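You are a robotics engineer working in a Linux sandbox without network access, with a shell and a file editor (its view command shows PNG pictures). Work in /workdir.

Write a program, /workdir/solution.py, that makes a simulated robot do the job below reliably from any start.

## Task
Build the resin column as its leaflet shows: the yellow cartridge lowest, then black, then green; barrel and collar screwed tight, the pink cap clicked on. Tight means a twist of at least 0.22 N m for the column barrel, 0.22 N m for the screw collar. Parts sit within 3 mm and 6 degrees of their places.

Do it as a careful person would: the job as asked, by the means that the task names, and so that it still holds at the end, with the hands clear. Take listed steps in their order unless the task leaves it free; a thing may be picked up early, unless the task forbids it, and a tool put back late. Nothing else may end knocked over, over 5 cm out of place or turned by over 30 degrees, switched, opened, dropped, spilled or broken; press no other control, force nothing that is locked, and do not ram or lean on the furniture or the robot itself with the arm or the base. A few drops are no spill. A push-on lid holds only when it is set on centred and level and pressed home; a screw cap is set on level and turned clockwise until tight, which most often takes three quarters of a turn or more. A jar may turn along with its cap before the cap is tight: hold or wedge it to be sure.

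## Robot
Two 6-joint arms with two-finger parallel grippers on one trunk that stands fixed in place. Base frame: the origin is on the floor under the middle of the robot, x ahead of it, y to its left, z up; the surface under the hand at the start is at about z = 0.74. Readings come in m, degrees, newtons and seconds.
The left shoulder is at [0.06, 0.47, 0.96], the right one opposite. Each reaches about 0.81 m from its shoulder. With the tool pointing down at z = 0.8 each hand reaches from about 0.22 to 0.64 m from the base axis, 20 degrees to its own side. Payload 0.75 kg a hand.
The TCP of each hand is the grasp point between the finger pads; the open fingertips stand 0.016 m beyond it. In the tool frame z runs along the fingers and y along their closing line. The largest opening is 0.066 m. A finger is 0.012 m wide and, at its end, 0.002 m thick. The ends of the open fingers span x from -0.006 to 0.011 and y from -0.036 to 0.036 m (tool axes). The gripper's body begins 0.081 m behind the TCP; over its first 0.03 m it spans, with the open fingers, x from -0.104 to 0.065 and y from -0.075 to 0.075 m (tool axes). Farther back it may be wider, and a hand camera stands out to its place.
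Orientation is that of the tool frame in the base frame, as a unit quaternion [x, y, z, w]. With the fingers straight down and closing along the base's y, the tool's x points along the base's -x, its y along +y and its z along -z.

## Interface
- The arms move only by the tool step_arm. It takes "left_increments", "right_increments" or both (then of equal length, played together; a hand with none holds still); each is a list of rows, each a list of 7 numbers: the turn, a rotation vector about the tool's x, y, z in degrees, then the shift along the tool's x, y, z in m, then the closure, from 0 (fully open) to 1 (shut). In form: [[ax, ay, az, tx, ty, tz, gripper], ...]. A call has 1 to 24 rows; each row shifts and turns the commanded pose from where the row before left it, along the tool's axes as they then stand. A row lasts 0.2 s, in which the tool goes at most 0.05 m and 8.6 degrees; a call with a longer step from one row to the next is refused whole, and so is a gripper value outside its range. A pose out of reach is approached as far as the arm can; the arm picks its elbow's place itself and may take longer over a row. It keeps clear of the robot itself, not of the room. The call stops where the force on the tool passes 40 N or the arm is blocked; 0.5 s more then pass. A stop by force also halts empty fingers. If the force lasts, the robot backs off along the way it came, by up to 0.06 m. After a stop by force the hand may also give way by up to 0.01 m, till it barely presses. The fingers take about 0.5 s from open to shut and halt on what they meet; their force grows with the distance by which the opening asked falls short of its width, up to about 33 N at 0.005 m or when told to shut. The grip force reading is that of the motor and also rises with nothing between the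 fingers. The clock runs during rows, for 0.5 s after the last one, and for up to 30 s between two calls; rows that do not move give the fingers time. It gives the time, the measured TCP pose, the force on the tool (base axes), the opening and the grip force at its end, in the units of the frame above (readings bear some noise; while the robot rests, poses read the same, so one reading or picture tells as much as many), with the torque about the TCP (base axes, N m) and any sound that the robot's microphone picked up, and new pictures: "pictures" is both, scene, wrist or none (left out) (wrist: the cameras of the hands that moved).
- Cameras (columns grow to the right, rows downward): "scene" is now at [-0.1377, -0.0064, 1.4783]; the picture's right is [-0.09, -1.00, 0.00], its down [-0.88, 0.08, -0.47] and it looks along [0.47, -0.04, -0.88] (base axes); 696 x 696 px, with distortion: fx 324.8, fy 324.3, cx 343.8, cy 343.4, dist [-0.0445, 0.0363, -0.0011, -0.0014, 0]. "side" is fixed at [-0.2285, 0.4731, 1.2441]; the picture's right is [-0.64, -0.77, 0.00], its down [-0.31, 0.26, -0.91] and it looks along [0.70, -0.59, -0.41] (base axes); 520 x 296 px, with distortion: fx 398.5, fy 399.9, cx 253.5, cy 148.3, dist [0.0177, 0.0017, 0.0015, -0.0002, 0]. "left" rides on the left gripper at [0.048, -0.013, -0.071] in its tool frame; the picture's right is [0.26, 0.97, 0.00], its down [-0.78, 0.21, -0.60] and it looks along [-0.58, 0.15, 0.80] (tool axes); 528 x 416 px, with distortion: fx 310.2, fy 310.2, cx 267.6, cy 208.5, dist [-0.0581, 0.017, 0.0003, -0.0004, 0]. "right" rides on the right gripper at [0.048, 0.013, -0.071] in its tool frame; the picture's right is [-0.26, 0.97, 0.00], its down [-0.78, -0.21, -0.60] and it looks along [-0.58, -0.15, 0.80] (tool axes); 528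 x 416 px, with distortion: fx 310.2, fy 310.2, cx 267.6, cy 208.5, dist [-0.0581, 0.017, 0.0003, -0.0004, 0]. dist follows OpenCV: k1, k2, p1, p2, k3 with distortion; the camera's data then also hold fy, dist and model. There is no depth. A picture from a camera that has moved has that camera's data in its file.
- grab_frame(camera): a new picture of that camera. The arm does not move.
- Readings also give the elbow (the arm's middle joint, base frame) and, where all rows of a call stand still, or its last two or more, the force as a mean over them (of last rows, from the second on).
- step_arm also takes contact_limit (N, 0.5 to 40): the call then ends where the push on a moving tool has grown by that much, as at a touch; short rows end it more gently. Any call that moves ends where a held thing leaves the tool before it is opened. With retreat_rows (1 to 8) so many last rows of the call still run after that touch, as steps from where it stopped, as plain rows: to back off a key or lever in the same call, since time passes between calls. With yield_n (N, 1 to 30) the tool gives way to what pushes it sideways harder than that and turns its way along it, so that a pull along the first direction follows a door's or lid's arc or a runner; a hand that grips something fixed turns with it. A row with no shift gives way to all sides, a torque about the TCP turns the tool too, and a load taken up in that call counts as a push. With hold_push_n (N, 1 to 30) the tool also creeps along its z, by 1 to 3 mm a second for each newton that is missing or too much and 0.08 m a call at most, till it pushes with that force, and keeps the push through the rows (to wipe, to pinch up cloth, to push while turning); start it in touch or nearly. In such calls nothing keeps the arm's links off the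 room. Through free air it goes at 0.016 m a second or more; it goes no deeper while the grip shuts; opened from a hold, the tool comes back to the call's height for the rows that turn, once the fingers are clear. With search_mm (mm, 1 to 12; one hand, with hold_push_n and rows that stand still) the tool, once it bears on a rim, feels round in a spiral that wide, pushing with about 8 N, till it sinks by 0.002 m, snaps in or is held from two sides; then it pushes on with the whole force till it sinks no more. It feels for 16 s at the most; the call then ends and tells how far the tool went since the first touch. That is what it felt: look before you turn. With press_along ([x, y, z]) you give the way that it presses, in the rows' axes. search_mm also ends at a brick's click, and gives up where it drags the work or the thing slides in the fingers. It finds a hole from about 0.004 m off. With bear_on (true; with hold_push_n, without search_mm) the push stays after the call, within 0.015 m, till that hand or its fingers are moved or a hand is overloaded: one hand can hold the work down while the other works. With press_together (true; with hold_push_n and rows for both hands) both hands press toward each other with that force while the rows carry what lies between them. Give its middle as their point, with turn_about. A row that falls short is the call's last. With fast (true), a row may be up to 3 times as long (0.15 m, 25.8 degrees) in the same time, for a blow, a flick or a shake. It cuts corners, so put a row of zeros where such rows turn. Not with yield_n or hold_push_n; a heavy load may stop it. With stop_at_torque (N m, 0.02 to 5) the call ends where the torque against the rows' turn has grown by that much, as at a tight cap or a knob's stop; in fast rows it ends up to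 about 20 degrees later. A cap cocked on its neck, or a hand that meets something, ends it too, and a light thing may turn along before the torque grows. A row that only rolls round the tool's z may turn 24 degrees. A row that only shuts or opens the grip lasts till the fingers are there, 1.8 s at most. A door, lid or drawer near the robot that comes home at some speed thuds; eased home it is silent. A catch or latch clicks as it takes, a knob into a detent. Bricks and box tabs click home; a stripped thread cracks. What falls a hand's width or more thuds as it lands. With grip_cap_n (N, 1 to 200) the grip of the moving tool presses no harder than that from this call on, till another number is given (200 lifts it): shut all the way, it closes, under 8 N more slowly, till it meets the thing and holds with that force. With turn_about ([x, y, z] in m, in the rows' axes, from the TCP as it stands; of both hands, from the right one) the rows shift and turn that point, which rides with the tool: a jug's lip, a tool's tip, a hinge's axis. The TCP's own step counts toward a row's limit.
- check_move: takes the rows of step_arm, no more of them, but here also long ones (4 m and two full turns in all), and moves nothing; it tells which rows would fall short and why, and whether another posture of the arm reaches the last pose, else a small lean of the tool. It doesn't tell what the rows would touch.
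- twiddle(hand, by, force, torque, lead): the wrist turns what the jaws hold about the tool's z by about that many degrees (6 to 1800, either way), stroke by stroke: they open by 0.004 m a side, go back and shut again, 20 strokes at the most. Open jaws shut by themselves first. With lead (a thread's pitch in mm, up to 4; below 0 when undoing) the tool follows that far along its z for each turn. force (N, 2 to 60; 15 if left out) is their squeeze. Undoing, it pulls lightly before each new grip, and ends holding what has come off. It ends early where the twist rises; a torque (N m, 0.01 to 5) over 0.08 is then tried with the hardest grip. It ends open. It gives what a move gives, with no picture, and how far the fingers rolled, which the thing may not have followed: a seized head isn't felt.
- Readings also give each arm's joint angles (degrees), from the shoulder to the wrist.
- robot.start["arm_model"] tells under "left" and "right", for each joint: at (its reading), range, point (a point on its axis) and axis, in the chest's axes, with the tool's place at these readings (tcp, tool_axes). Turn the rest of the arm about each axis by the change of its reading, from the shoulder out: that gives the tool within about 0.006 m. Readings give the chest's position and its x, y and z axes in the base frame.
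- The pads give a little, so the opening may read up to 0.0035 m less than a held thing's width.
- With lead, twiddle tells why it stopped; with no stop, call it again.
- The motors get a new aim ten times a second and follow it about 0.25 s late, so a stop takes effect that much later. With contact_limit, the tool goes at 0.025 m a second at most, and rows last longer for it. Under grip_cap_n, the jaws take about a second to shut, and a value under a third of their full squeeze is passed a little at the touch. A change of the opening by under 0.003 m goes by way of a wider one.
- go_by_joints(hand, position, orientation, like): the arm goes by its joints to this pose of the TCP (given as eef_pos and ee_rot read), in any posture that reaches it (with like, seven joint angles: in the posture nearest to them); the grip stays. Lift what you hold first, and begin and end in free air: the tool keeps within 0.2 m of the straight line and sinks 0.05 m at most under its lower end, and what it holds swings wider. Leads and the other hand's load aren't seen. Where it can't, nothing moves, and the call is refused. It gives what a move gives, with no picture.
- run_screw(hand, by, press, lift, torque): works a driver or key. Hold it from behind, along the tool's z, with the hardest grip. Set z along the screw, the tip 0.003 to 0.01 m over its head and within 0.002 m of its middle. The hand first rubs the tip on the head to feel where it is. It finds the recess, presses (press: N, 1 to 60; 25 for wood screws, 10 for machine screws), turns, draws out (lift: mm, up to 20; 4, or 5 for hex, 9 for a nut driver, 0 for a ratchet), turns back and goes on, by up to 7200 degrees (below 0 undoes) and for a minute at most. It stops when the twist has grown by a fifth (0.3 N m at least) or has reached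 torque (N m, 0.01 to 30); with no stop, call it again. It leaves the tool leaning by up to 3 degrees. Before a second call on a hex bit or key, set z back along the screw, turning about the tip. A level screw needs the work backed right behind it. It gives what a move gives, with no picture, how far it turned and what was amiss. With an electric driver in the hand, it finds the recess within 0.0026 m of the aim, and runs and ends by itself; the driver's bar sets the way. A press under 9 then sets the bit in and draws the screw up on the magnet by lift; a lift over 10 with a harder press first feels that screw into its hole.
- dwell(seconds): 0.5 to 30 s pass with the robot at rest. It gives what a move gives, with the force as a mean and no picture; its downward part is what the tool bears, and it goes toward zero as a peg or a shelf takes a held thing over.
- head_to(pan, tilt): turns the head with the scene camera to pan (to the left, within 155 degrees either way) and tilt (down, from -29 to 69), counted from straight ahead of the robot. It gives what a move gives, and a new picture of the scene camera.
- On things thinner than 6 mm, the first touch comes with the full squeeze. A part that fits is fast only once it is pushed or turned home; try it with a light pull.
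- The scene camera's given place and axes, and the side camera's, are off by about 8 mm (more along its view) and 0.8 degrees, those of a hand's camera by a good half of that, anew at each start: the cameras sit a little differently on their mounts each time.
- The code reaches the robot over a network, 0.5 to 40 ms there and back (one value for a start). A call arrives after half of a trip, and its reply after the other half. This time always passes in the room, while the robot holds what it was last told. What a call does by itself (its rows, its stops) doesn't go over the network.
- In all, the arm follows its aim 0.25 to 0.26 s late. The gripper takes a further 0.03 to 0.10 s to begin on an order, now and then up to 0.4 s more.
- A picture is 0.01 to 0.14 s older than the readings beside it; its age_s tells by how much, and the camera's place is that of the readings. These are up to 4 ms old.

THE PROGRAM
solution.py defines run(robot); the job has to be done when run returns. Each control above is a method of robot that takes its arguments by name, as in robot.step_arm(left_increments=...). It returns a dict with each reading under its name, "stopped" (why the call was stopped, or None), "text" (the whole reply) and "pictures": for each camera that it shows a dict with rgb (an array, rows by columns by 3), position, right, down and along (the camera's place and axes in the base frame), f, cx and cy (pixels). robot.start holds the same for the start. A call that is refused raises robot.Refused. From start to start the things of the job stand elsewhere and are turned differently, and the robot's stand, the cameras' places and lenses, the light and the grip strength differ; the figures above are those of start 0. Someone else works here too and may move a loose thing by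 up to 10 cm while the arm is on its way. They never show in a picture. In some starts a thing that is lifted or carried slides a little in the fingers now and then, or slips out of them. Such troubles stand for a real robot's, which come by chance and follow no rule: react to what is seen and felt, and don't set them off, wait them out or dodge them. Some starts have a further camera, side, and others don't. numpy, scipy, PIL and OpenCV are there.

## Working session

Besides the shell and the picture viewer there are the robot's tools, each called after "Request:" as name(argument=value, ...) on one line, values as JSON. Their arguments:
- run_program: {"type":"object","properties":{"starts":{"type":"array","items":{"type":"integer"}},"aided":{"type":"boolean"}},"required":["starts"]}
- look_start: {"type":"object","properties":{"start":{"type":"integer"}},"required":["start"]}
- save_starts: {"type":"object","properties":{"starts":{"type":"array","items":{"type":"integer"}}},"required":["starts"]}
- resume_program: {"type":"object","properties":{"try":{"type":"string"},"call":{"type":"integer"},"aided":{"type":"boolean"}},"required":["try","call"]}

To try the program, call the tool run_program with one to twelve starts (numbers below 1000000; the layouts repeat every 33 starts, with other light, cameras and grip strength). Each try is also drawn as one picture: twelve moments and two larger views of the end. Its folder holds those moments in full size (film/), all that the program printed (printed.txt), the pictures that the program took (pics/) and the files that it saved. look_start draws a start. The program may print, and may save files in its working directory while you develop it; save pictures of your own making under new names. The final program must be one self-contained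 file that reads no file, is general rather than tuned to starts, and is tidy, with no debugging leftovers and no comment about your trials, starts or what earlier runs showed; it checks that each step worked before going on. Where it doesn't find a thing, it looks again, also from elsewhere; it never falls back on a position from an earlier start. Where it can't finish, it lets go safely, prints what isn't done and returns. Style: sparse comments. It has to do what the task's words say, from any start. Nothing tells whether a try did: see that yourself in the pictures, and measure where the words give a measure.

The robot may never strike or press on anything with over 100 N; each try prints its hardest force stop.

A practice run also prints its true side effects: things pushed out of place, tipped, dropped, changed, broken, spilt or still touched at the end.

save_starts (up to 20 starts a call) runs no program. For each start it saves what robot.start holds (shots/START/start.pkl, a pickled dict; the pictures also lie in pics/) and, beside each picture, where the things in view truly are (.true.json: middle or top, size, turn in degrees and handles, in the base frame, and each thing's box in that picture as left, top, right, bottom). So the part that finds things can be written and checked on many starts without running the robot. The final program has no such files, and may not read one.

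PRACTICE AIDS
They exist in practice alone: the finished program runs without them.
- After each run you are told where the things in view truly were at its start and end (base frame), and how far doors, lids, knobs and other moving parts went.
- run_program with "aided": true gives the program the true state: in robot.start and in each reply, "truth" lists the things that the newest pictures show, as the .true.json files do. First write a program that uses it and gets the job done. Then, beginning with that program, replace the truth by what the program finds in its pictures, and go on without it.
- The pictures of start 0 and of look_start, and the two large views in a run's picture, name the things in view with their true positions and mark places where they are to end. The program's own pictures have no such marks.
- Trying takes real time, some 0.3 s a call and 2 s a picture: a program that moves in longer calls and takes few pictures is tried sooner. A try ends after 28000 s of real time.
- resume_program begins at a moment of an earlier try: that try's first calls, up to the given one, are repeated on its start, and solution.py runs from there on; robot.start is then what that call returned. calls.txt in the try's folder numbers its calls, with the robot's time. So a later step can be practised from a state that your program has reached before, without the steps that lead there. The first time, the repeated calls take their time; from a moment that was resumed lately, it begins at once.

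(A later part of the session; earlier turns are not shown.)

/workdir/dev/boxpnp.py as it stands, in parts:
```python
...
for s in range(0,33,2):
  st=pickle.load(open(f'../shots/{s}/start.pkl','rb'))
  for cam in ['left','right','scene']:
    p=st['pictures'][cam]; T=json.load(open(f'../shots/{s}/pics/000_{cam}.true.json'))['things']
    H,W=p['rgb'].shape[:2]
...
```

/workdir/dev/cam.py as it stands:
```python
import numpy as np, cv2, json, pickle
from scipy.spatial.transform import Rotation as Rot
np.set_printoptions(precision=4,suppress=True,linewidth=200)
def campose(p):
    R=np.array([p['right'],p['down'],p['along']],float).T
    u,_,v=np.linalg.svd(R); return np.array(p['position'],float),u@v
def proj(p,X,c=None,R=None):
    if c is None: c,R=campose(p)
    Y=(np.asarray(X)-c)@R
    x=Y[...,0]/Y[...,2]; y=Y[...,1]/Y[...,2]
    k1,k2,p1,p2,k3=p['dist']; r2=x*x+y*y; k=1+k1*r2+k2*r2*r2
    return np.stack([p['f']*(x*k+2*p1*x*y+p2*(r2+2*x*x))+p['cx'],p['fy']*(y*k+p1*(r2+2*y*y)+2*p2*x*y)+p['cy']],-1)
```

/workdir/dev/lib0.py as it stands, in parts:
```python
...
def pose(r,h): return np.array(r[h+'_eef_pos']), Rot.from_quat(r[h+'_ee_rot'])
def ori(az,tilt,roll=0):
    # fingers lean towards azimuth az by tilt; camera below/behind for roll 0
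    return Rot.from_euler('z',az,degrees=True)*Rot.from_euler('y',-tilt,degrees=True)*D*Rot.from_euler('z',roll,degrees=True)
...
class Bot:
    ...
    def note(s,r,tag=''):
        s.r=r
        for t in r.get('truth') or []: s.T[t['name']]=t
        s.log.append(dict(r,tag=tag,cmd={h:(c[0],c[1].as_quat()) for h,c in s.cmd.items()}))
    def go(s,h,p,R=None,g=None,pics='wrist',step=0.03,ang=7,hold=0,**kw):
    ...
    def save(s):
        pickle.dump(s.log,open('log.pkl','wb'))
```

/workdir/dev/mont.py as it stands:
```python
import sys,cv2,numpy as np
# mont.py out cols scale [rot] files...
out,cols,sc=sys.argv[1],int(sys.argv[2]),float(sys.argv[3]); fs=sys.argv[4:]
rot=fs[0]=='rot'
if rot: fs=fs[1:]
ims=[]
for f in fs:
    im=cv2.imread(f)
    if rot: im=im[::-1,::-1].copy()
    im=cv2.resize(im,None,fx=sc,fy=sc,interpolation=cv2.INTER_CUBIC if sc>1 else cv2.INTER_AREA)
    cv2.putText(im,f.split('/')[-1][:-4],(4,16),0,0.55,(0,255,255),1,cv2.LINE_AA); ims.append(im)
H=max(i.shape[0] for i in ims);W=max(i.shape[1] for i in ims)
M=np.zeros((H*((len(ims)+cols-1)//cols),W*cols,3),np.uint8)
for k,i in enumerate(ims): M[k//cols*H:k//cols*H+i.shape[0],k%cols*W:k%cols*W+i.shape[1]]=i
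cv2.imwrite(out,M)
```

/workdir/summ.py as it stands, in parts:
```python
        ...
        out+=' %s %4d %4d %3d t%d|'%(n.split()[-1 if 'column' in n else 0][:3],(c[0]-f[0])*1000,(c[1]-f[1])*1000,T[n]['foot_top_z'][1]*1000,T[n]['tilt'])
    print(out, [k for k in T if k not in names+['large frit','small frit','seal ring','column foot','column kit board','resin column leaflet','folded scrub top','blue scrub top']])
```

```bash
cd /workdir/dev; cat > v1.py <<'E'
from cam import *
ims=[];hs=[]
for s in [1,4,7,11,12,13,17,20,22,23,28,30]:
    st=pickle.load(open(f'../shots/{s}/start.pkl','rb'))
    T={t['name']:t for t in json.load(open(f'../shots/{s}/pics/000_scene.true.json'))['things']}
    p=st['pictures']['scene']; u=proj(p,np.array(T['column kit board']['centre'])).astype(int)
    im=cv2.resize(p['rgb'][u[1]-75:u[1]+75,u[0]-130:u[0]+130,::-1],None,fx=2,fy=2,interpolation=cv2.INTER_CUBIC)
    cv2.putText(im,str(s),(4,20),0,0.7,(0,0,255),2); ims.append(im)
    hs.append(cv2.resize(st['pictures']['left']['rgb'][::-1,::-1,::-1],None,fx=.75,fy=.75,interpolation=cv2.INTER_AREA))
cv2.imwrite('/tmp/a.png',np.vstack([np.hstack(ims[i:i+3]) for i in range(0,12,3)]))
cv2.imwrite('/tmp/b.png',np.vstack([np.hstack(hs[i:i+4]) for i in range(0,12,4)]))
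for s in range(0,33,3):
    st=pickle.load(open(f'../shots/{s}/start.pkl','rb'))
    print(s,[(k,p['rgb'].shape[:2],p['f'],p['cx'],p['cy']) for k,p in st['pictures'].items()], st['pictures']['scene']['position'],st['arm_model']['left']['point'][1],st['chest position'])
E
python3 v1.py
```

```text
0 [('scene', (696, 696), 324.8, 343.8, 343.4), ('right', (416, 528), 310.2, 267.6, 208.5), ('left', (416, 528), 310.2, 267.6, 208.5), ('side', (296, 520), 398.5, 253.5, 148.3)] [-0.1377 -0.0064  1.4783] [0.06, 0.47, 0.0] [0.0, -0.0001, 0.9601]
3 [('scene', (696, 696), 301.5, 343.8, 343.4), ('right', (416, 528), 310.2, 267.6, 208.5), ('left', (416, 528), 310.2, 267.6, 208.5), ('side', (296, 520), 398.5, 253.5, 148.3)] [-0.1301  0.0254  1.4905] [0.06, 0.47, 0.0] [0.0, -0.0, 0.9599]
6 [('scene', (696, 696), 288.8, 343.8, 343.4), ('right', (416, 528), 310.2, 267.6, 208.5), ('left', (416, 528), 310.2, 267.6, 208.5), ('side', (296, 520), 398.5, 253.5, 148.3)] [-0.1373  0.0089  1.479 ] [0.06, 0.47, 0.0] [0.0, -0.0001, 0.96]
9 [('scene', (696, 696), 339.1, 343.8, 343.4), ('right', (416, 528), 310.2, 267.6, 208.5), ('left', (416, 528), 310.2, 267.6, 208.5), ('side', (296, 520), 398.5, 253.5, 148.3)] [-0.1312 -0.0001  1.4845] [0.06, 0.47, 0.0] [0.0, -0.0001, 0.96]
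12 [('scene', (696, 696), 349.5, 343.8, 343.4), ('right', (416, 528), 310.2, 267.6, 208.5), ('left', (416, 528), 310.2, 267.6, 208.5), ('side', (296, 520), 398.5, 253.5, 148.3)] [-0.1348  0.011   1.4815] [0.06, 0.47, 0.0] [0.0001, 0.0001, 0.96]
15 [('scene', (696, 696), 322.0, 343.8, 343.4), ('right', (416, 528), 310.2, 267.6, 208.5), ('left', (416, 528), 310.2, 267.6, 208.5), ('side', (296, 520), 398.5, 253.5, 148.3)] [-0.1199 -0.0091  1.4998] [0.06, 0.47, 0.0] [0.0001, 0.0001, 0.9599]
18 [('scene', (696, 696), 314.4, 343.8, 343.4), ('right', (416, 528), 310.2, 267.6, 208.5), ('left', (416, 528), 310.2, 267.6, 208.5), ('side', (296, 520), 398.5, 253.5, 148.3)] [-0.1252  0.0058  1.4918] [0.06, 0.47, 0.0] [-0.0001, 0.0, 0.9602]
21 [('scene', (696, 696), 306.1, 343.8, 343.4), ('right', (416, 528), 310.2, 267.6, 208.5), ('left', (416, 528), 310.2, 267.6, 208.5), ('side', (296, 520), 398.5, 253.5, 148.3)] [-0.1338 -0.0023  1.4817] [0.06, 0.47, 0.0] [-0.0, 0.0, 0.96]
24 [('scene', (696, 696), 288.2, 343.8, 343.4), ('right', (416, 528), 310.2, 267.6, 208.5), ('left', (416, 528), 310.2, 267.6, 208.5), ('side', (296, 520), 398.5, 253.5, 148.3)] [-0.1212  0.0101  1.4979] [0.06, 0.47, 0.0] [0.0001, -0.0, 0.9599]
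27 [('scene', (696, 696), 321.4, 343.8, 343.4), ('right', (416, 528), 310.2, 267.6, 208.5), ('left', (416, 528), 310.2, 267.6, 208.5), ('side', (296, 520), 398.5, 253.5, 148.3)] [-0.1247  0.0003  1.4922] [0.06, 0.47, 0.0] [0.0, 0.0001, 0.9599]
30 [('scene', (696, 696), 350.5, 343.8, 343.4), ('right', (416, 528), 310.2, 267.6, 208.5), ('left', (416, 528), 310.2, 267.6, 208.5), ('side', (296, 520), 398.5, 253.5, 148.3)] [-0.1213  0.0203  1.5007] [0.06, 0.47, 0.0] [0.0, 0.0001, 0.9599]
```

View /tmp/a.png

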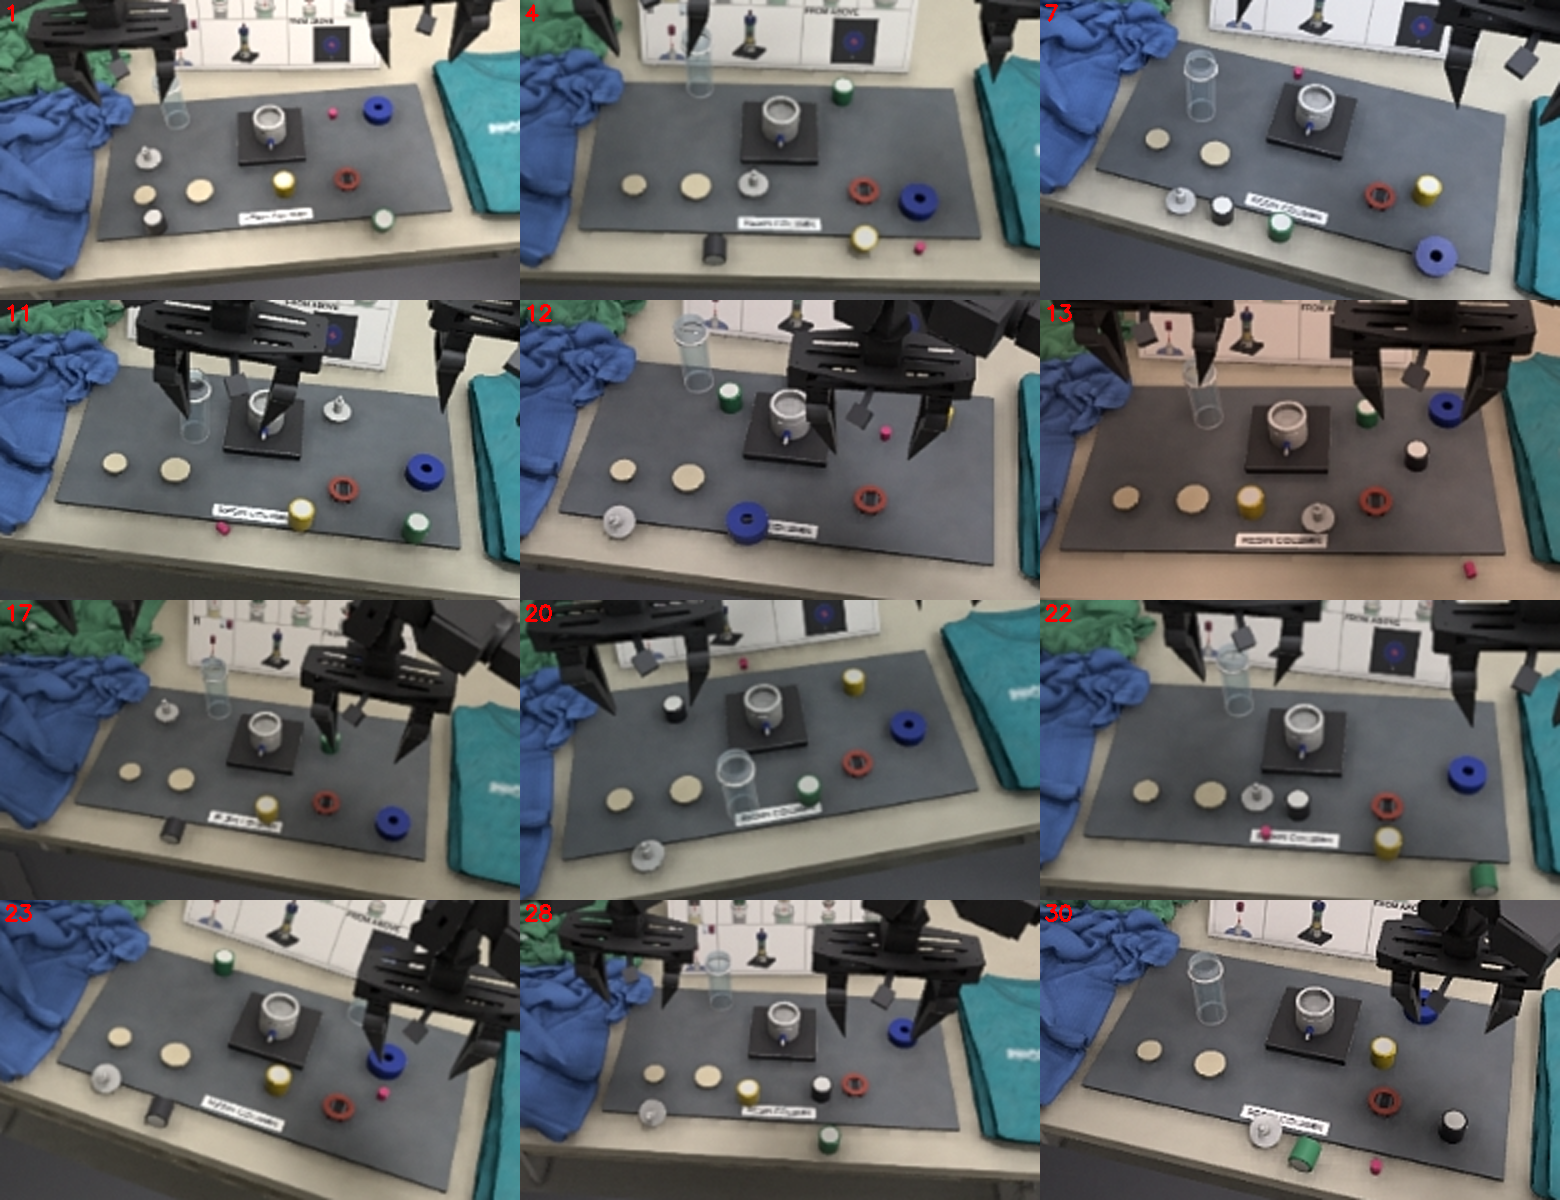

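View /tmp/b.png

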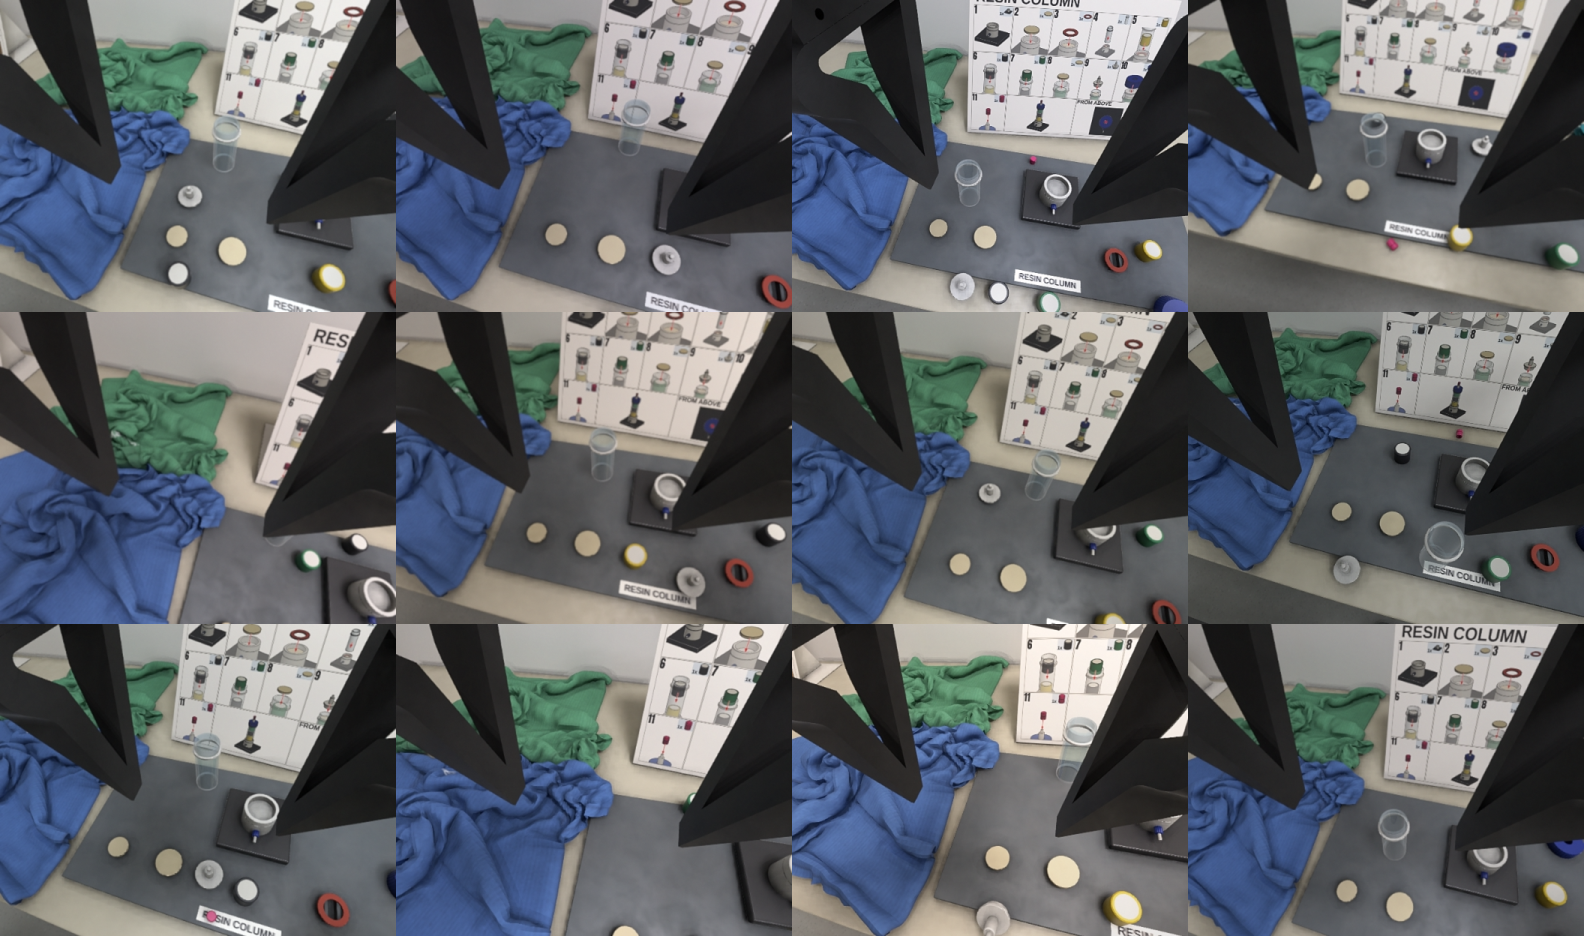

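```bash
cd /workdir; cat > dev/e3.py <<'E'
import time
def run(robot):
    b=Bot(robot); t0=time.time()
    b.go('right',[0.3,-0.3,1.05],D,pics='none')
    F=np.array([0.47,0.17,0])
    for g in (0,0.3,0.6,0.9,1):
        b.go('left',[0.45,0.3,1.12],ori(0,60),g=g,hold=3)
    b.g['left']=0
    print('T',time.time()-t0,b.r['clock'])
    for az,t,ro,z in [(-36,40,0,.9),(-36,20,0,.92),(-36,0,0,.9),(-36,20,0,.85),(-36,40,0,.84),(-75,40,0,.84),(-75,20,0,.89),(-110,35,0,.87),(-75,0,0,.88),(0,0,0,.89),(0,20,0,.88),(0,40,0,.86),(35,30,0,.86),(50,0,0,.88),(-36,15,60,.89),(-36,15,-60,.89),(-36,0,100,.89)]:
        b.go('left',F+[0,0,z],ori(az,t,ro))
    print('T',time.time()-t0,b.r['clock'])
    R=ori(-36,25); p=F+[0,0,0.85]; e=Rot.from_euler('z',-36,degrees=True).as_matrix()
    b.go('left',F+[0,0,0.9],R,pics='none')
    for ax in range(3):
        for s in (1,-1):
            b.go('left',p+e[:,ax]*0.02*s,R,pics='none'); b.go('left',p,R,hold=2)
    for ax in range(3):
        for s in (1,-1):
            b.go('left',p,R*Rot.from_rotvec(np.eye(3)[ax]*0.15*s),pics='none'); b.go('left',p,R,hold=2)
    print('T',time.time()-t0,b.r['clock'])
    b.go('left',[0.40,0.12,0.9],ori(-40,0),g=0.4,pics='none')
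    b.go('left',[0.37,0.07,0.88],ori(-30,0),pics='none')
    b.go('right',[0.33,-0.12,1.0],ori(80,50),pics='both')
    b.go('right',[0.34,-0.09,0.96],ori(80,60))
    b.go('left',[0.37,0.07,0.88],ori(-90,0),pics='none'); r=robot.grab_frame(camera='right'); b.note(r)
    b.go('left',[0.37,0.07,0.88],ori(20,0),pics='none'); r=robot.grab_frame(camera='right'); b.note(r)
    b.go('left',[0.37,0.07,0.88],ori(70,0),pics='none'); r=robot.grab_frame(camera='right'); b.note(r)
    print('T',time.time()-t0,b.r['clock'])
    b.save()
E
cat dev/lib0.py dev/e3.py > solution.py
```

```text
(no output)
```

Request:
run_program(starts=[2,35])

```text
start 2: the program crashed; ended at 92 s after 58 calls; force stops 0; side effects: none; picture: runs/007_start2/film.png
truly, at the start (base frame, m): large frit middle [0.37, 0.285, 0.76], turned -90.0 degrees; seal ring middle [0.37, 0.055, 0.76], turned -90.0 degrees; resin cartridge middle [0.346, 0.125, 0.763], turned -118.0 degrees; carbon cartridge middle [0.274, 0.062, 0.755], turned 121.0 degrees; guard cartridge middle [0.369, 0.184, 0.763], turned -137.0 degrees; small frit middle [0.37, 0.37, 0.761], turned -90.0 degrees; column head middle [0.537, 0.268, 0.769], turned -116.0 degrees; column barrel middle [0.545, 0.341, 0.802], turned 127.0 degrees; screw collar middle [0.53, -0.009, 0.758], turned 152.0 degrees; luer cap middle [0.46, -0.005, 0.756], turned -56.0 degrees; column foot middle [0.47, 0.17, 0.777], turned -90.0 degrees; column kit board middle [0.44, 0.17, 0.749], turned -90.0 degrees; folded scrub top middle [0.459, -0.274, 0.769], turned -89.0 degrees; folded scrub top middle [0.476, -0.269, 0.749], turned -91.0 degrees; blue scrub top middle [0.47, 0.635, 0.758]; resin column leaflet middle [0.736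, 0.144, 0.873], turned -87.0 degrees
truly, at the end (base frame, m): large frit middle [0.37, 0.285, 0.76], turned -90.0 degrees; seal ring middle [0.37, 0.055, 0.76], turned -90.0 degrees; resin cartridge middle [0.346, 0.125, 0.763], turned -118.0 degrees; carbon cartridge middle [0.274, 0.062, 0.755], turned 121.0 degrees; guard cartridge middle [0.369, 0.184, 0.763], turned -137.0 degrees; small frit middle [0.37, 0.37, 0.761], turned -90.0 degrees; column head middle [0.537, 0.268, 0.769], turned -116.0 degrees; column barrel middle [0.545, 0.341, 0.802], turned 127.0 degrees; screw collar middle [0.53, -0.009, 0.758], turned 152.0 degrees; luer cap middle [0.46, -0.005, 0.756], turned -56.0 degrees; column foot middle [0.47, 0.17, 0.777], turned -90.0 degrees; column kit board middle [0.44, 0.17, 0.749], turned -90.0 degrees; folded scrub top middle [0.459, -0.274, 0.769], turned -89.0 degrees; resin column leaflet middle [0.736, 0.144, 0.873], turned -87.0 degrees; folded scrub top middle [0.476, -0.269, 0.749], turned -91.0 degrees
 38.16] [0.2, -1.3, -4.4] 0.066 None
37 left [0.47 0.17 0.85] reach 0.431 err [ 1.8  0.2 -7.6] [ 1.36 -0.2  38.07] [5.8, -5.2, -2.8] 0.066 None
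38 left [0.47 0.17 0.85] reach 0.429 err [1.1 2.2 1.5] [ 0.16 -0.25 38.16] [-3.7, 3.4, 0.2] 0.066 None
39 left [0.47 0.17 0.85] reach 0.431 err [0.6 2.1 1.3] [ 0.04 -0.34 37.99] [-5.3, 5.2, 0.3] 0.066 None
40 left [0.47 0.17 0.85] reach 0.429 err [ 1.1  0.8 -7.7] [ 1.15 -0.09 38.47] [3.5, -4.8, -3.1] 0.066 None
41 left [0.47 0.17 0.85] reach 0.459 err [0.1 1.5 1.4] [ 0.2  -0.72 38.03] [-5.3, 4.6, 0.9] 0.066 None
42 left [0.47 0.17 0.85] reach 0.429 err [ 1.4  1.6 -8.1] [ 1.07  0.32 38.31] [6.2, -5.9, -1.9] 0.066 None
43 left [0.47 0.17 0.85] reach 0.401 err [ 2.4  1.7 -7.4] [ 1.27  0.35 38.36] [5.5, -5.6, -3.2] 0.066 None
44 left [0.47 0.17 0.85] reach 0.429 err [-0.5  1.  -0.7] [ 0.66 -0.17 38.26] [-4.3, 4.4, -0.5] 0.066 None
45 left [0.47 0.17 0.85] reach 0.429 err [-0.5  0.9 -0.5] [ 0.67 -0.09 38.28] [-3.0, 2.1, 0.0] 0.066 None
46 left [0.47 0.17 0.85] reach 0.429 err [ 0.4  0.5 -0.2] [ 0.59 -0.27 37.9 ] [-1.7, 1.7, -0.1] 0.066 None
47 left [0.47 0.17 0.85] reach 0.429 err [ 0.4  0.5 -0.3] [ 0.54 -0.13 37.87] [-2.8, 0.9, 0.6] 0.066 None
48 left [0.47 0.17 0.85] reach 0.429 err [ 0.4  0.5 -0.3] [ 0.47 -0.11 38.1 ] [-2.5, 2.0, 0.3] 0.066 None
T 93.93789005279541 76.9
49 left [0.4  0.12 0.9 ] reach 0.508 err [ 47.6 -30.2   0. ] [ 0.35 -0.75 38.28] [-7.0, 7.5, -1.1] 0.0399 None
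50 left [0.37 0.07 0.88] reach 0.520 err [ 85.7 -39.3  -1.2] [ 0.62 -0.41 37.91] [-5.4, 5.5, -0.8] 0.0399 None
51 right [ 0.33 -0.12  1.  ] reach 0.357 err [-1.8 -2.5  3.6] [ 0.26 -0.77 -0.11] [-2.2, -0.9, 1.4] 0.066 None
52 right [ 0.34 -0.09  0.96] reach 0.341 err [ 2.5 -0.1  6.6] [ 0.36 -0.99 -0.2 ] [0.3, -0.2, 1.6] 0.066 None
53 left [0.37 0.07 0.88] reach 0.520 err [ 84.3 -38.2 -11.6] [ 1.4   0.08 38.41] [-0.6, 2.4, -3.1] 0.0399 None
55 left [0.37 0.07 0.88] reach 0.520 err [ 85.5 -39.4  -5. ] [ 0.87 -0.2  37.9 ] [-4.8, 5.2, -1.5] 0.0399 None
57 left [0.37 0.07 0.88] reach 0.520 err [ 84.6 -38.2 -15. ] [ 1.59 -0.03 37.82] [8.9, -8.7, -0.9] 0.0399 None
Traceback (most recent call last):
  File "solution.py", line 67, in run
    print('T',time.time()-t0,b.r['clock'])
                             ~~~^^^^^^^^^
KeyError: 'clock'

start 35: the program crashed; ended at 92 s after 58 calls; force stops 0; side effects: none; picture: runs/007_start35/film.png
truly, at the start (base frame, m): large frit middle [0.37, 0.285, 0.76], turned -90.0 degrees; seal ring middle [0.37, 0.055, 0.76], turned -90.0 degrees; resin cartridge middle [0.346, 0.125, 0.763], turned -118.0 degrees; carbon cartridge middle [0.274, 0.062, 0.755], turned 121.0 degrees; guard cartridge middle [0.369, 0.184, 0.763], turned -137.0 degrees; small frit middle [0.37, 0.37, 0.761], turned -90.0 degrees; column head middle [0.537, 0.268, 0.769], turned -116.0 degrees; column barrel middle [0.545, 0.341, 0.802], turned 127.0 degrees; screw collar middle [0.53, -0.009, 0.758], turned 152.0 degrees; luer cap middle [0.46, -0.005, 0.756], turned -56.0 degrees; column foot middle [0.47, 0.17, 0.777], turned -90.0 degrees; column kit board middle [0.44, 0.17, 0.749], turned -90.0 degrees; folded scrub top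 middle [0.459, -0.274, 0.769], turned -89.0 degrees; folded scrub top middle [0.476, -0.269, 0.749], turned -91.0 degrees; blue scrub top middle [0.47, 0.635, 0.758]; resin column leaflet middle [0.736, 0.144, 0.873], turned -87.0 degrees
truly, at the end (base frame, m): large frit middle [0.37, 0.285, 0.76], turned -90.0 degrees; seal ring middle [0.37, 0.055, 0.76], turned -90.0 degrees; resin cartridge middle [0.346, 0.125, 0.763], turned -118.0 degrees; carbon cartridge middle [0.274, 0.062, 0.755], turned 121.0 degrees; guard cartridge middle [0.369, 0.184, 0.763], turned -137.0 degrees; small frit middle [0.37, 0.37, 0.761], turned -90.0 degrees; column head middle [0.537, 0.268, 0.769], turned -116.0 degrees; column barrel middle [0.545, 0.341, 0.802], turned 127.0 degrees; screw collar middle [0.53, -0.009, 0.758], turned 152.0 degrees; luer cap middle [0.46, -0.005, 0.756], turned -56.0 degrees; column foot middle [0.47, 0.17, 0.777], turned -90.0 degrees; column kit board middle [0.44, 0.17, 0.749], turned -90.0 degrees; folded scrub top middle [0.459, -0.274, 0.769], turned -89.0 degrees; resin column leaflet middle [0.736, 0.144, 0.873], turned -87.0 degrees; folded scrub top middle [0.476, -0.269, 0.749], turned -91.0 degrees
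.3, -1.1, -4.2] 0.0661 None
37 left [0.47 0.17 0.85] reach 0.431 err [ 0.8 -0.8 -7.1] [ 1.32  0.05 38.03] [5.1, -5.3, -2.7] 0.0661 None
38 left [0.47 0.17 0.85] reach 0.429 err [0.1 1.2 1. ] [ 0.33  0.2  38.05] [-3.8, 4.8, 0.5] 0.0661 None
39 left [0.47 0.17 0.85] reach 0.431 err [-0.3  1.3  0.8] [ 0.03 -0.06 37.86] [-5.4, 5.0, 0.3] 0.0661 None
40 left [0.47 0.17 0.85] reach 0.429 err [ 0.2 -0.6 -7.7] [ 1.27  0.26 37.89] [5.6, -6.4, -2.7] 0.0661 None
41 left [0.47 0.17 0.85] reach 0.459 err [-0.7 -0.8  1.1] [ 0.42 -0.05 38.03] [-5.0, 4.7, 1.2] 0.0661 None
42 left [0.47 0.17 0.85] reach 0.429 err [ 1.3 -0.2 -8.7] [ 1.11  0.31 38.09] [5.7, -5.8, -1.8] 0.0661 None
43 left [0.47 0.17 0.85] reach 0.401 err [ 1.2  1.  -8.1] [ 1.11  0.52 38.66] [6.9, -6.2, -2.5] 0.0661 None
44 left [0.47 0.17 0.85] reach 0.429 err [-1.5  0.9 -2. ] [ 0.54  0.38 37.96] [-2.8, 3.4, -0.2] 0.0661 None
45 left [0.47 0.17 0.85] reach 0.429 err [ 0.   1.1 -0.4] [ 0.53  0.1  38.12] [-4.3, 4.4, 0.4] 0.0661 None
46 left [0.47 0.17 0.85] reach 0.429 err [-0.1  0.7 -0.4] [ 0.67  0.09 37.54] [-2.7, 2.4, 1.1] 0.0661 None
47 left [0.47 0.17 0.85] reach 0.429 err [ 0.2  0.7 -0.3] [ 0.63  0.1  37.75] [-1.9, 0.9, 1.2] 0.0661 None
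48 left [0.47 0.17 0.85] reach 0.429 err [ 0.1  0.4 -0.2] [ 0.44  0.17 38.07] [-1.6, 1.0, 0.4] 0.0661 None
T 94.88991570472717 76.2
49 left [0.4  0.12 0.9 ] reach 0.508 err [ 47.4 -31.1  -0.5] [ 0.62 -0.35 38.05] [-6.9, 7.0, 0.1] 0.0401 None
50 left [0.37 0.07 0.88] reach 0.520 err [ 85.  -39.3  -1.5] [ 0.93 -0.13 37.68] [-5.0, 4.8, 0.8] 0.0401 None
51 right [ 0.33 -0.12  1.  ] reach 0.357 err [-2.6 -2.4  2.3] [ 0.2  -0.22  0.06] [-5.2, -2.6, -1.3] 0.066 None
52 right [ 0.34 -0.09  0.96] reach 0.341 err [0.9 0.3 8.4] [ 0.44 -0.94  0.2 ] [0.3, 0.7, 2.5] 0.066 None
53 left [0.37 0.07 0.88] reach 0.520 err [ 85.4 -40.3  -0.8] [ 0.74 -0.08 38.41] [-1.3, 1.3, 1.5] 0.0401 None
55 left [0.37 0.07 0.88] reach 0.520 err [ 84.6 -39.9  -9.7] [ 1.29  0.11 38.05] [-3.0, 2.9, -1.1] 0.0401 None
57 left [0.37 0.07 0.88] reach 0.520 err [ 85.6 -40.3  -0.1] [ 0.65 -0.11 37.98] [0.3, 0.5, 1.8] 0.0401 None
Traceback (most recent call last):
  File "solution.py", line 67, in run
    print('T',time.time()-t0,b.r['clock'])
                             ~~~^^^^^^^^^
KeyError: 'clock'
```

```bash
cd /workdir; grep -h "^T\|SKIP" runs/00[78]*/printed.txt; ls runs/007*/pics | grep png | tr '\n' ' '
```

```text
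T 13.230580568313599 11.7
T 57.2404146194458 47.7
T 93.93789005279541 76.9
Traceback (most recent call last):
T 13.284475326538086 11.7
T 57.58067536354065 47.1
T 94.88991570472717 76.2
Traceback (most recent call last):
000_left.png 000_right.png 000_scene.png 000_side.png 002_left.png 004_left.png 005_left.png 006_left.png 007_left.png 009_left.png 010_left.png 011_left.png 012_left.png 014_left.png 015_left.png 016_left.png 017_left.png 019_left.png 020_left.png 021_left.png 023_left.png 024_left.png 025_left.png 026_left.png 028_left.png 029_left.png 033_left.png 036_left.png 038_left.png 040_left.png 043_left.png 045_left.png 047_left.png 050_left.png 052_left.png 055_left.png 057_left.png 059_left.png 063_right.png 063_scene.png 064_right.png 066_right.png 069_right.png 071_right.png 000_left.png 000_right.png 000_scene.png 000_side.png 002_left.png 004_left.png 005_left.png 006_left.png 007_left.png 009_left.png 010_left.png 011_left.png 012_left.png 014_left.png 015_left.png 016_left.png 017_left.png 018_left.png 020_left.png 021_left.png 022_left.png 024_left.png 025_left.png 026_left.png 028_left.png 029_left.png 033_left.png 036_left.png 038_left.png 040_left.png 043_left.png 045_left.png 047_left.png 050_left.png 052_left.png 055_left.png 057_left.png 059_left.png 063_right.png 063_scene.png 064_right.png 066_right.png 069_right.png 071_right.png 
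```

```bash
cd /workdir/runs/007_start2/pics; python3 /workdir/dev/mont.py /tmp/a.png 3 1 rot 002_left.png 005_left.png 007_left.png 064_right.png 066_right.png 069_right.png 071_right.png 014_left.png 017_left.png
```

```text
(no output)
```

View /tmp/a.png

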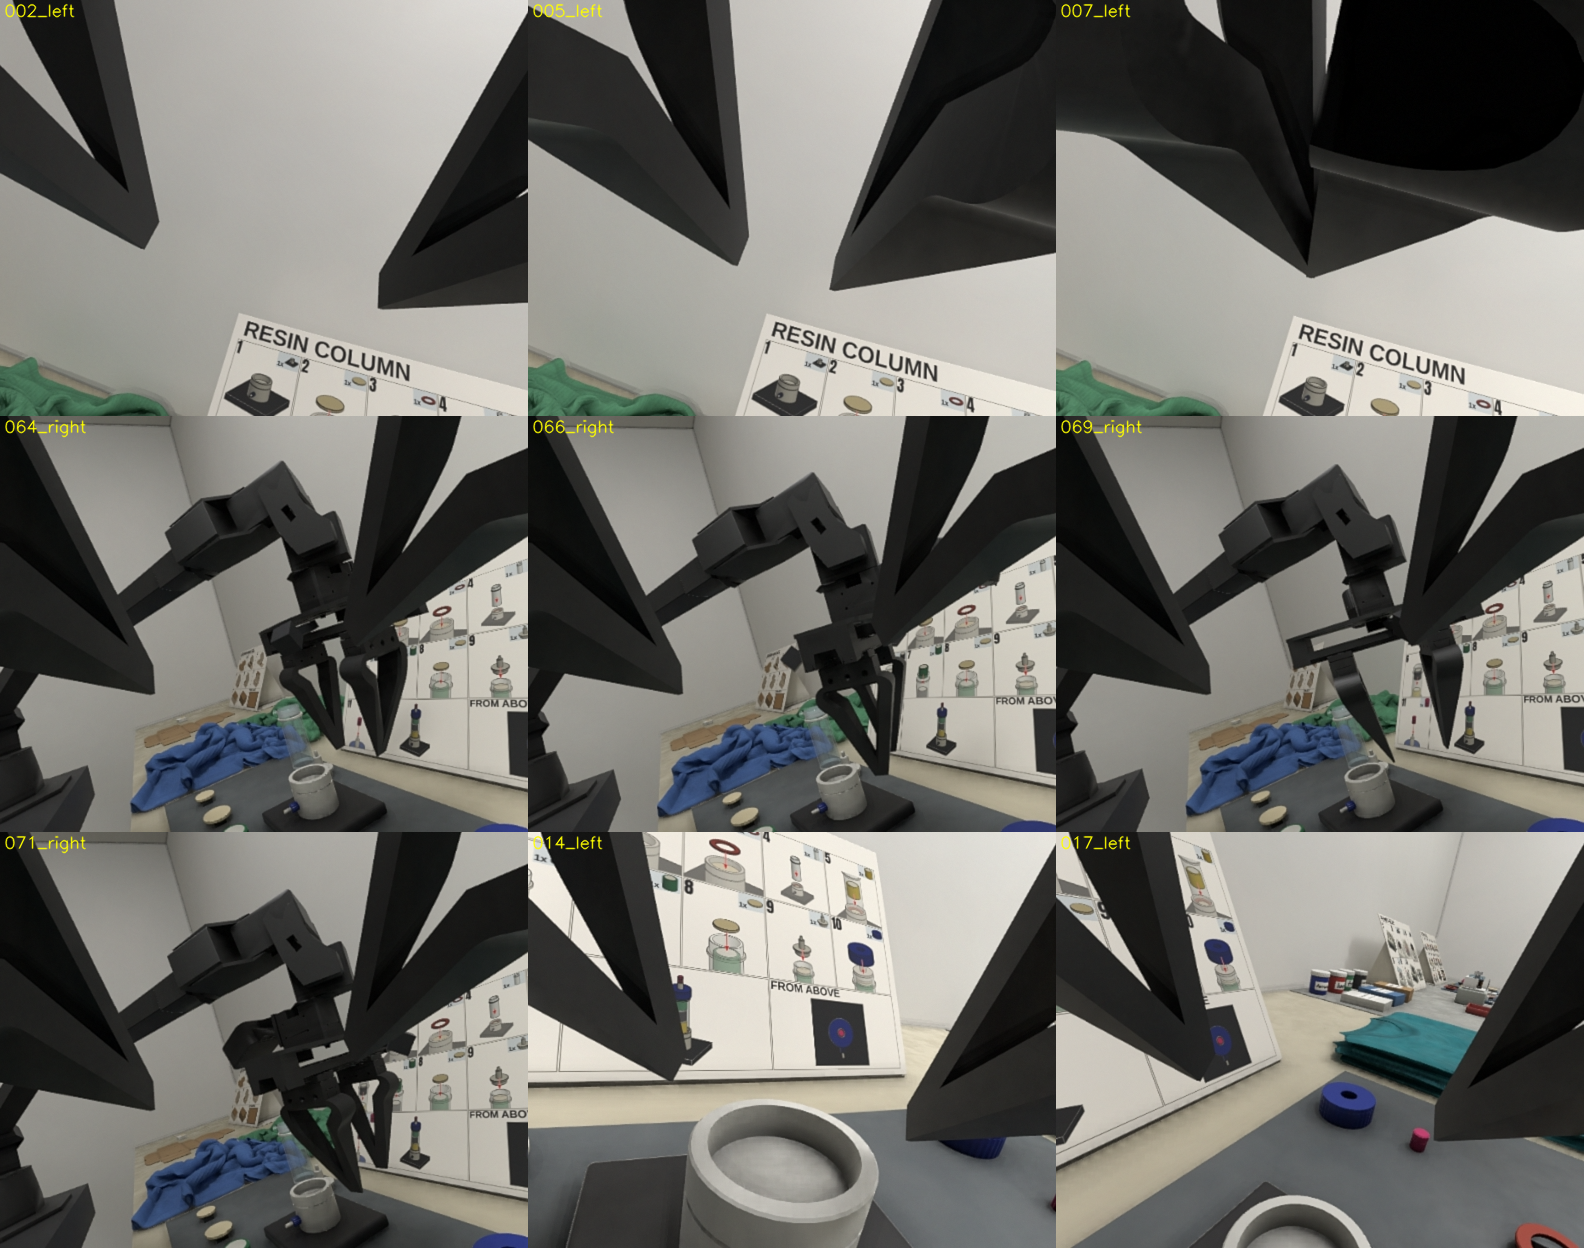

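```bash
cd /workdir/dev; cat > vis.py <<'E'
import numpy as np, cv2, json, pickle, glob
from scipy.spatial.transform import Rotation as Rot
from scipy.optimize import least_squares
np.set_printoptions(precision=3,suppress=True,linewidth=200)
def frame(p=(0,0,0),R=np.eye(3)):
    T=np.eye(4); T[:3,:3]=R; T[:3,3]=p; return T
def rot(v): return cv2.Rodrigues(np.asarray(v,float))[0]
def rotvec(R): return Rot.from_matrix(R[:3,:3]).as_rotvec()
def inv(T): return frame(-T[:3,:3].T@T[:3,3],T[:3,:3].T)
def put(T,X): return X@T[:3,:3].T+T[:3,3]
def unit(v): v=np.asarray(v,float); return v/(np.linalg.norm(v,axis=-1,keepdims=True)+1e-12)
def step(x): return frame(np.asarray(x[:3])/1000,rot(np.radians(x[3:6])))
def unstep(T): return np.r_[T[:3,3]*1000,np.degrees(rotvec(T))]
def ortho(R): u,_,v=np.linalg.svd(R); return u@v
def load(f):
    p=json.load(open(f[:-4]+'.json')); p['rgb']=cv2.imread(f)[...,::-1]; return p
class View:
    def __init__(s,p):
        s.p=p; s.rgb=np.ascontiguousarray(p['rgb']).astype(np.float32)
        s.read=frame(p['position'],ortho(np.array([p['right'],p['down'],p['along']],float).T)); s.pose=s.read.copy()
        s.h,s.w=s.rgb.shape[:2]
    def pix(s,Y):
        p=s.p; x=Y[...,0]/Y[...,2]; y=Y[...,1]/Y[...,2]
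        k1,k2,p1,p2,k3=p['dist']; r2=x*x+y*y; k=1+k1*r2+k2*r2*r2
        return np.stack([p['f']*(x*k+2*p1*x*y+p2*(r2+2*x*x))+p['cx'],p['fy']*(y*k+p1*(r2+2*y*y)+2*p2*x*y)+p['cy']],-1)
    def project(s,X,pose=None): return s.pix(put(inv(s.pose if pose is None else pose),X))
    def rays(s,uv):
        p=s.p; K=np.array([[p['f'],0,p['cx']],[0,p['fy'],p['cy']],[0,0,1]])
        xy=cv2.undistortPoints(np.asarray(uv,float).reshape(-1,1,2),K,np.array(p['dist'],float)).reshape(-1,2)
        return np.c_[xy,np.ones(len(xy))]
    def profile(s,uv,n,span):
        k=np.arange(-span-2,span+2.01,0.5); t=np.c_[-n[:,1],n[:,0]]
        o=0
        for a in(-1.2,0,1.2):
            m=(uv[:,None]+k[None,:,None]*n[:,None]+a*t[:,None]).astype(np.float32)
            o=o+cv2.remap(s.rgb,m[...,0],m[...,1],cv2.INTER_LINEAR,borderMode=cv2.BORDER_REPLICATE)/3
        g=(o[:,4:]-o[:,:-4])*0.5+(o[:,3:-1]-o[:,1:-3])*0.5
        return k[2:-2],np.sqrt((g*g).mean(2))
    def edges(s,uv,n,span):
        k,g=s.profile(uv,n,span)
        pk=(g[:,1:-1]>=g[:,:-2])&(g[:,1:-1]>g[:,2:])
        sc=np.where(pk,np.sqrt(g[:,1:-1])*np.exp(-0.5*(k[1:-1]/span)**2*2),0)*(abs(k[1:-1])<=span)
        i=sc.argmax(1)+1; r=np.arange(len(uv)); a,b,c=g[r,i-1],g[r,i],g[r,i+1]
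        d=k[i]+0.25*(a-c)/np.minimum(a-2*b+c,-1e-6)
        return d,np.where(sc.max(1)>0,b,0)
def hidden(X,eye,solids,eps=0.00035):
    # X, eye in the body's frame; solids: (r_in, r_out, z0, z1)
    d=eye-X; out=np.zeros(len(X),bool); dz=np.where(abs(d[:,2])<1e-9,1e-9,d[:,2]); a=(d[:,:2]**2).sum(1)+1e-12; b=(X[:,:2]*d[:,:2]).sum(1); c=(X[:,:2]**2).sum(1)
    for ri,ro,z0,z1 in solids:
        ta,tb=(z0+eps-X[:,2])/dz,(z1-eps-X[:,2])/dz
        t0,t1=np.maximum(np.minimum(ta,tb),0),np.minimum(np.maximum(ta,tb),1)
        r2=lambda t:a*t*t+2*b*t+c
        out|=(t1>t0)&(r2(np.clip(-b/a,t0,t1))<(ro-eps)**2)&(np.maximum(r2(t0),r2(t1))>((ri+eps)**2 if ri else -1))
    return out
def circle(r,z,n):
    a=np.arange(n)*2*np.pi/n; return np.c_[r*np.cos(a),r*np.sin(a),z+0*a],np.c_[-np.sin(a),np.cos(a),0*a]
def flank(r,z0,z1,eye,n):
    a0=np.arctan2(eye[1],eye[0]); da=np.arccos(min(1,r/np.hypot(*eye[:2])))
    z=z0+(z1-z0)*(np.arange(n)+.5)/n
    P=np.concatenate([np.c_[r*np.cos(a)+0*z,r*np.sin(a)+0*z,z] for a in(a0-da,a0+da)]); return P,np.tile([0,0,1.],(2*n,1))
def line(a,b,n):
    a,b=np.array(a,float),np.array(b,float); t=(np.arange(n)+.5)/n; return a+t[:,None]*(b-a),np.tile(unit(b-a),(n,1))
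def draw(v,uv,f,sc=2,col=(255,0,255),im=None):
    if im is None: im=cv2.resize(v.rgb[...,::-1].astype(np.uint8),None,fx=sc,fy=sc,interpolation=cv2.INTER_CUBIC)
    for u in uv: cv2.circle(im,tuple(np.round(((u+.5)*sc-.5)*16).astype(int)),12,col,-1,cv2.LINE_AA,4)
    if f: cv2.imwrite(f,im)
    return im
E
cat > cal1.py <<'E'
from vis import *
import sys
# SIFT bundle adjustment of the left pictures
run=sys.argv[1]
fs=sorted(glob.glob(f'../runs/{run}/pics/*_left.png')); fs=[f for f in fs if int(f.split('/')[-1][:3])>=9 or '000_' in f]
V=[View(load(f)) for f in fs]
sift=cv2.SIFT_create(1500,contrastThreshold=0.02,enable_precise_upscale=True)
for v in V:
    g=cv2.cvtColor(v.rgb.astype(np.uint8),cv2.COLOR_RGB2GRAY); k,d=sift.detectAndCompute(g,None); v.k=np.array([q.pt for q in k]); v.d=np.sqrt(d/d.sum(1,keepdims=True)); v.r=v.rays(v.k)
par={}
def find(a):
    while par.setdefault(a,a)!=a: par[a]=par[par[a]]; a=par[a]
    return a
bf=cv2.BFMatcher()
for i in range(len(V)):
  for j in range(i):
    m=[(a.queryIdx,a.trainIdx) for a,b in bf.knnMatch(V[i].d,V[j].d,2) if a.distance<0.65*b.distance]
    if len(m)<15: continue
    m=np.array(m); E,ok=cv2.findEssentialMat(V[i].r[m[:,0],:2],V[j].r[m[:,1],:2],np.eye(3),cv2.RANSAC,0.999,0.7/310)
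    if ok is None or ok.sum()<12: continue
    for a,b in m[ok.ravel()>0]: par[find((i,a))]=find((j,b))
tr={}
for a in list(par): tr.setdefault(find(a),[]).append(a)
tr=[t for t in tr.values() if len(t)>=4 and len({a[0] for a in t})==len(t)]
print(len(V),len(tr))
X=[];obs=[]
for t in tr:
    A=np.zeros((3,3));b=np.zeros(3);ds=[]
    for i,k in t:
        d=unit(V[i].pose[:3,:3]@V[i].r[k]); M=np.eye(3)-np.outer(d,d); A+=M;b+=M@V[i].pose[:3,3]; ds.append(d)
    if np.linalg.eigvalsh(A)[0]<0.01*len(t)/4: continue
    x=np.linalg.solve(A,b); e=[np.linalg.norm(V[i].project(x)-V[i].k[k]) for i,k in t]
    if max(e)>40 or min(put(inv(V[i].pose),x)[2] for i,k in t)<0.1: continue
    obs+=[(i,len(X),*V[i].k[k]) for i,k in t]; X.append(x)
pickle.dump((fs,np.array(X),np.array(obs)),open(f'/tmp/tracks_{run}.pkl','wb')); print(len(X),len(obs),np.bincount(np.array(obs)[:,0].astype(int)))
E
python3 cal1.py 007_start2; python3 cal1.py 007_start35
```

```text
30 658
383 2985 [ 72 120 127  69  83 126 118 122  22  61  50  84  77  11   2  61  36   0 140 161 147 131 157 135 140 146 134 153 149 151]
30 614
364 3173 [ 62 164 165 100 101 140 145 131  18  54  49  76  75   3   1  75  40   0 131 162 159 140 158 137 162 138 131 151 151 154]
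```

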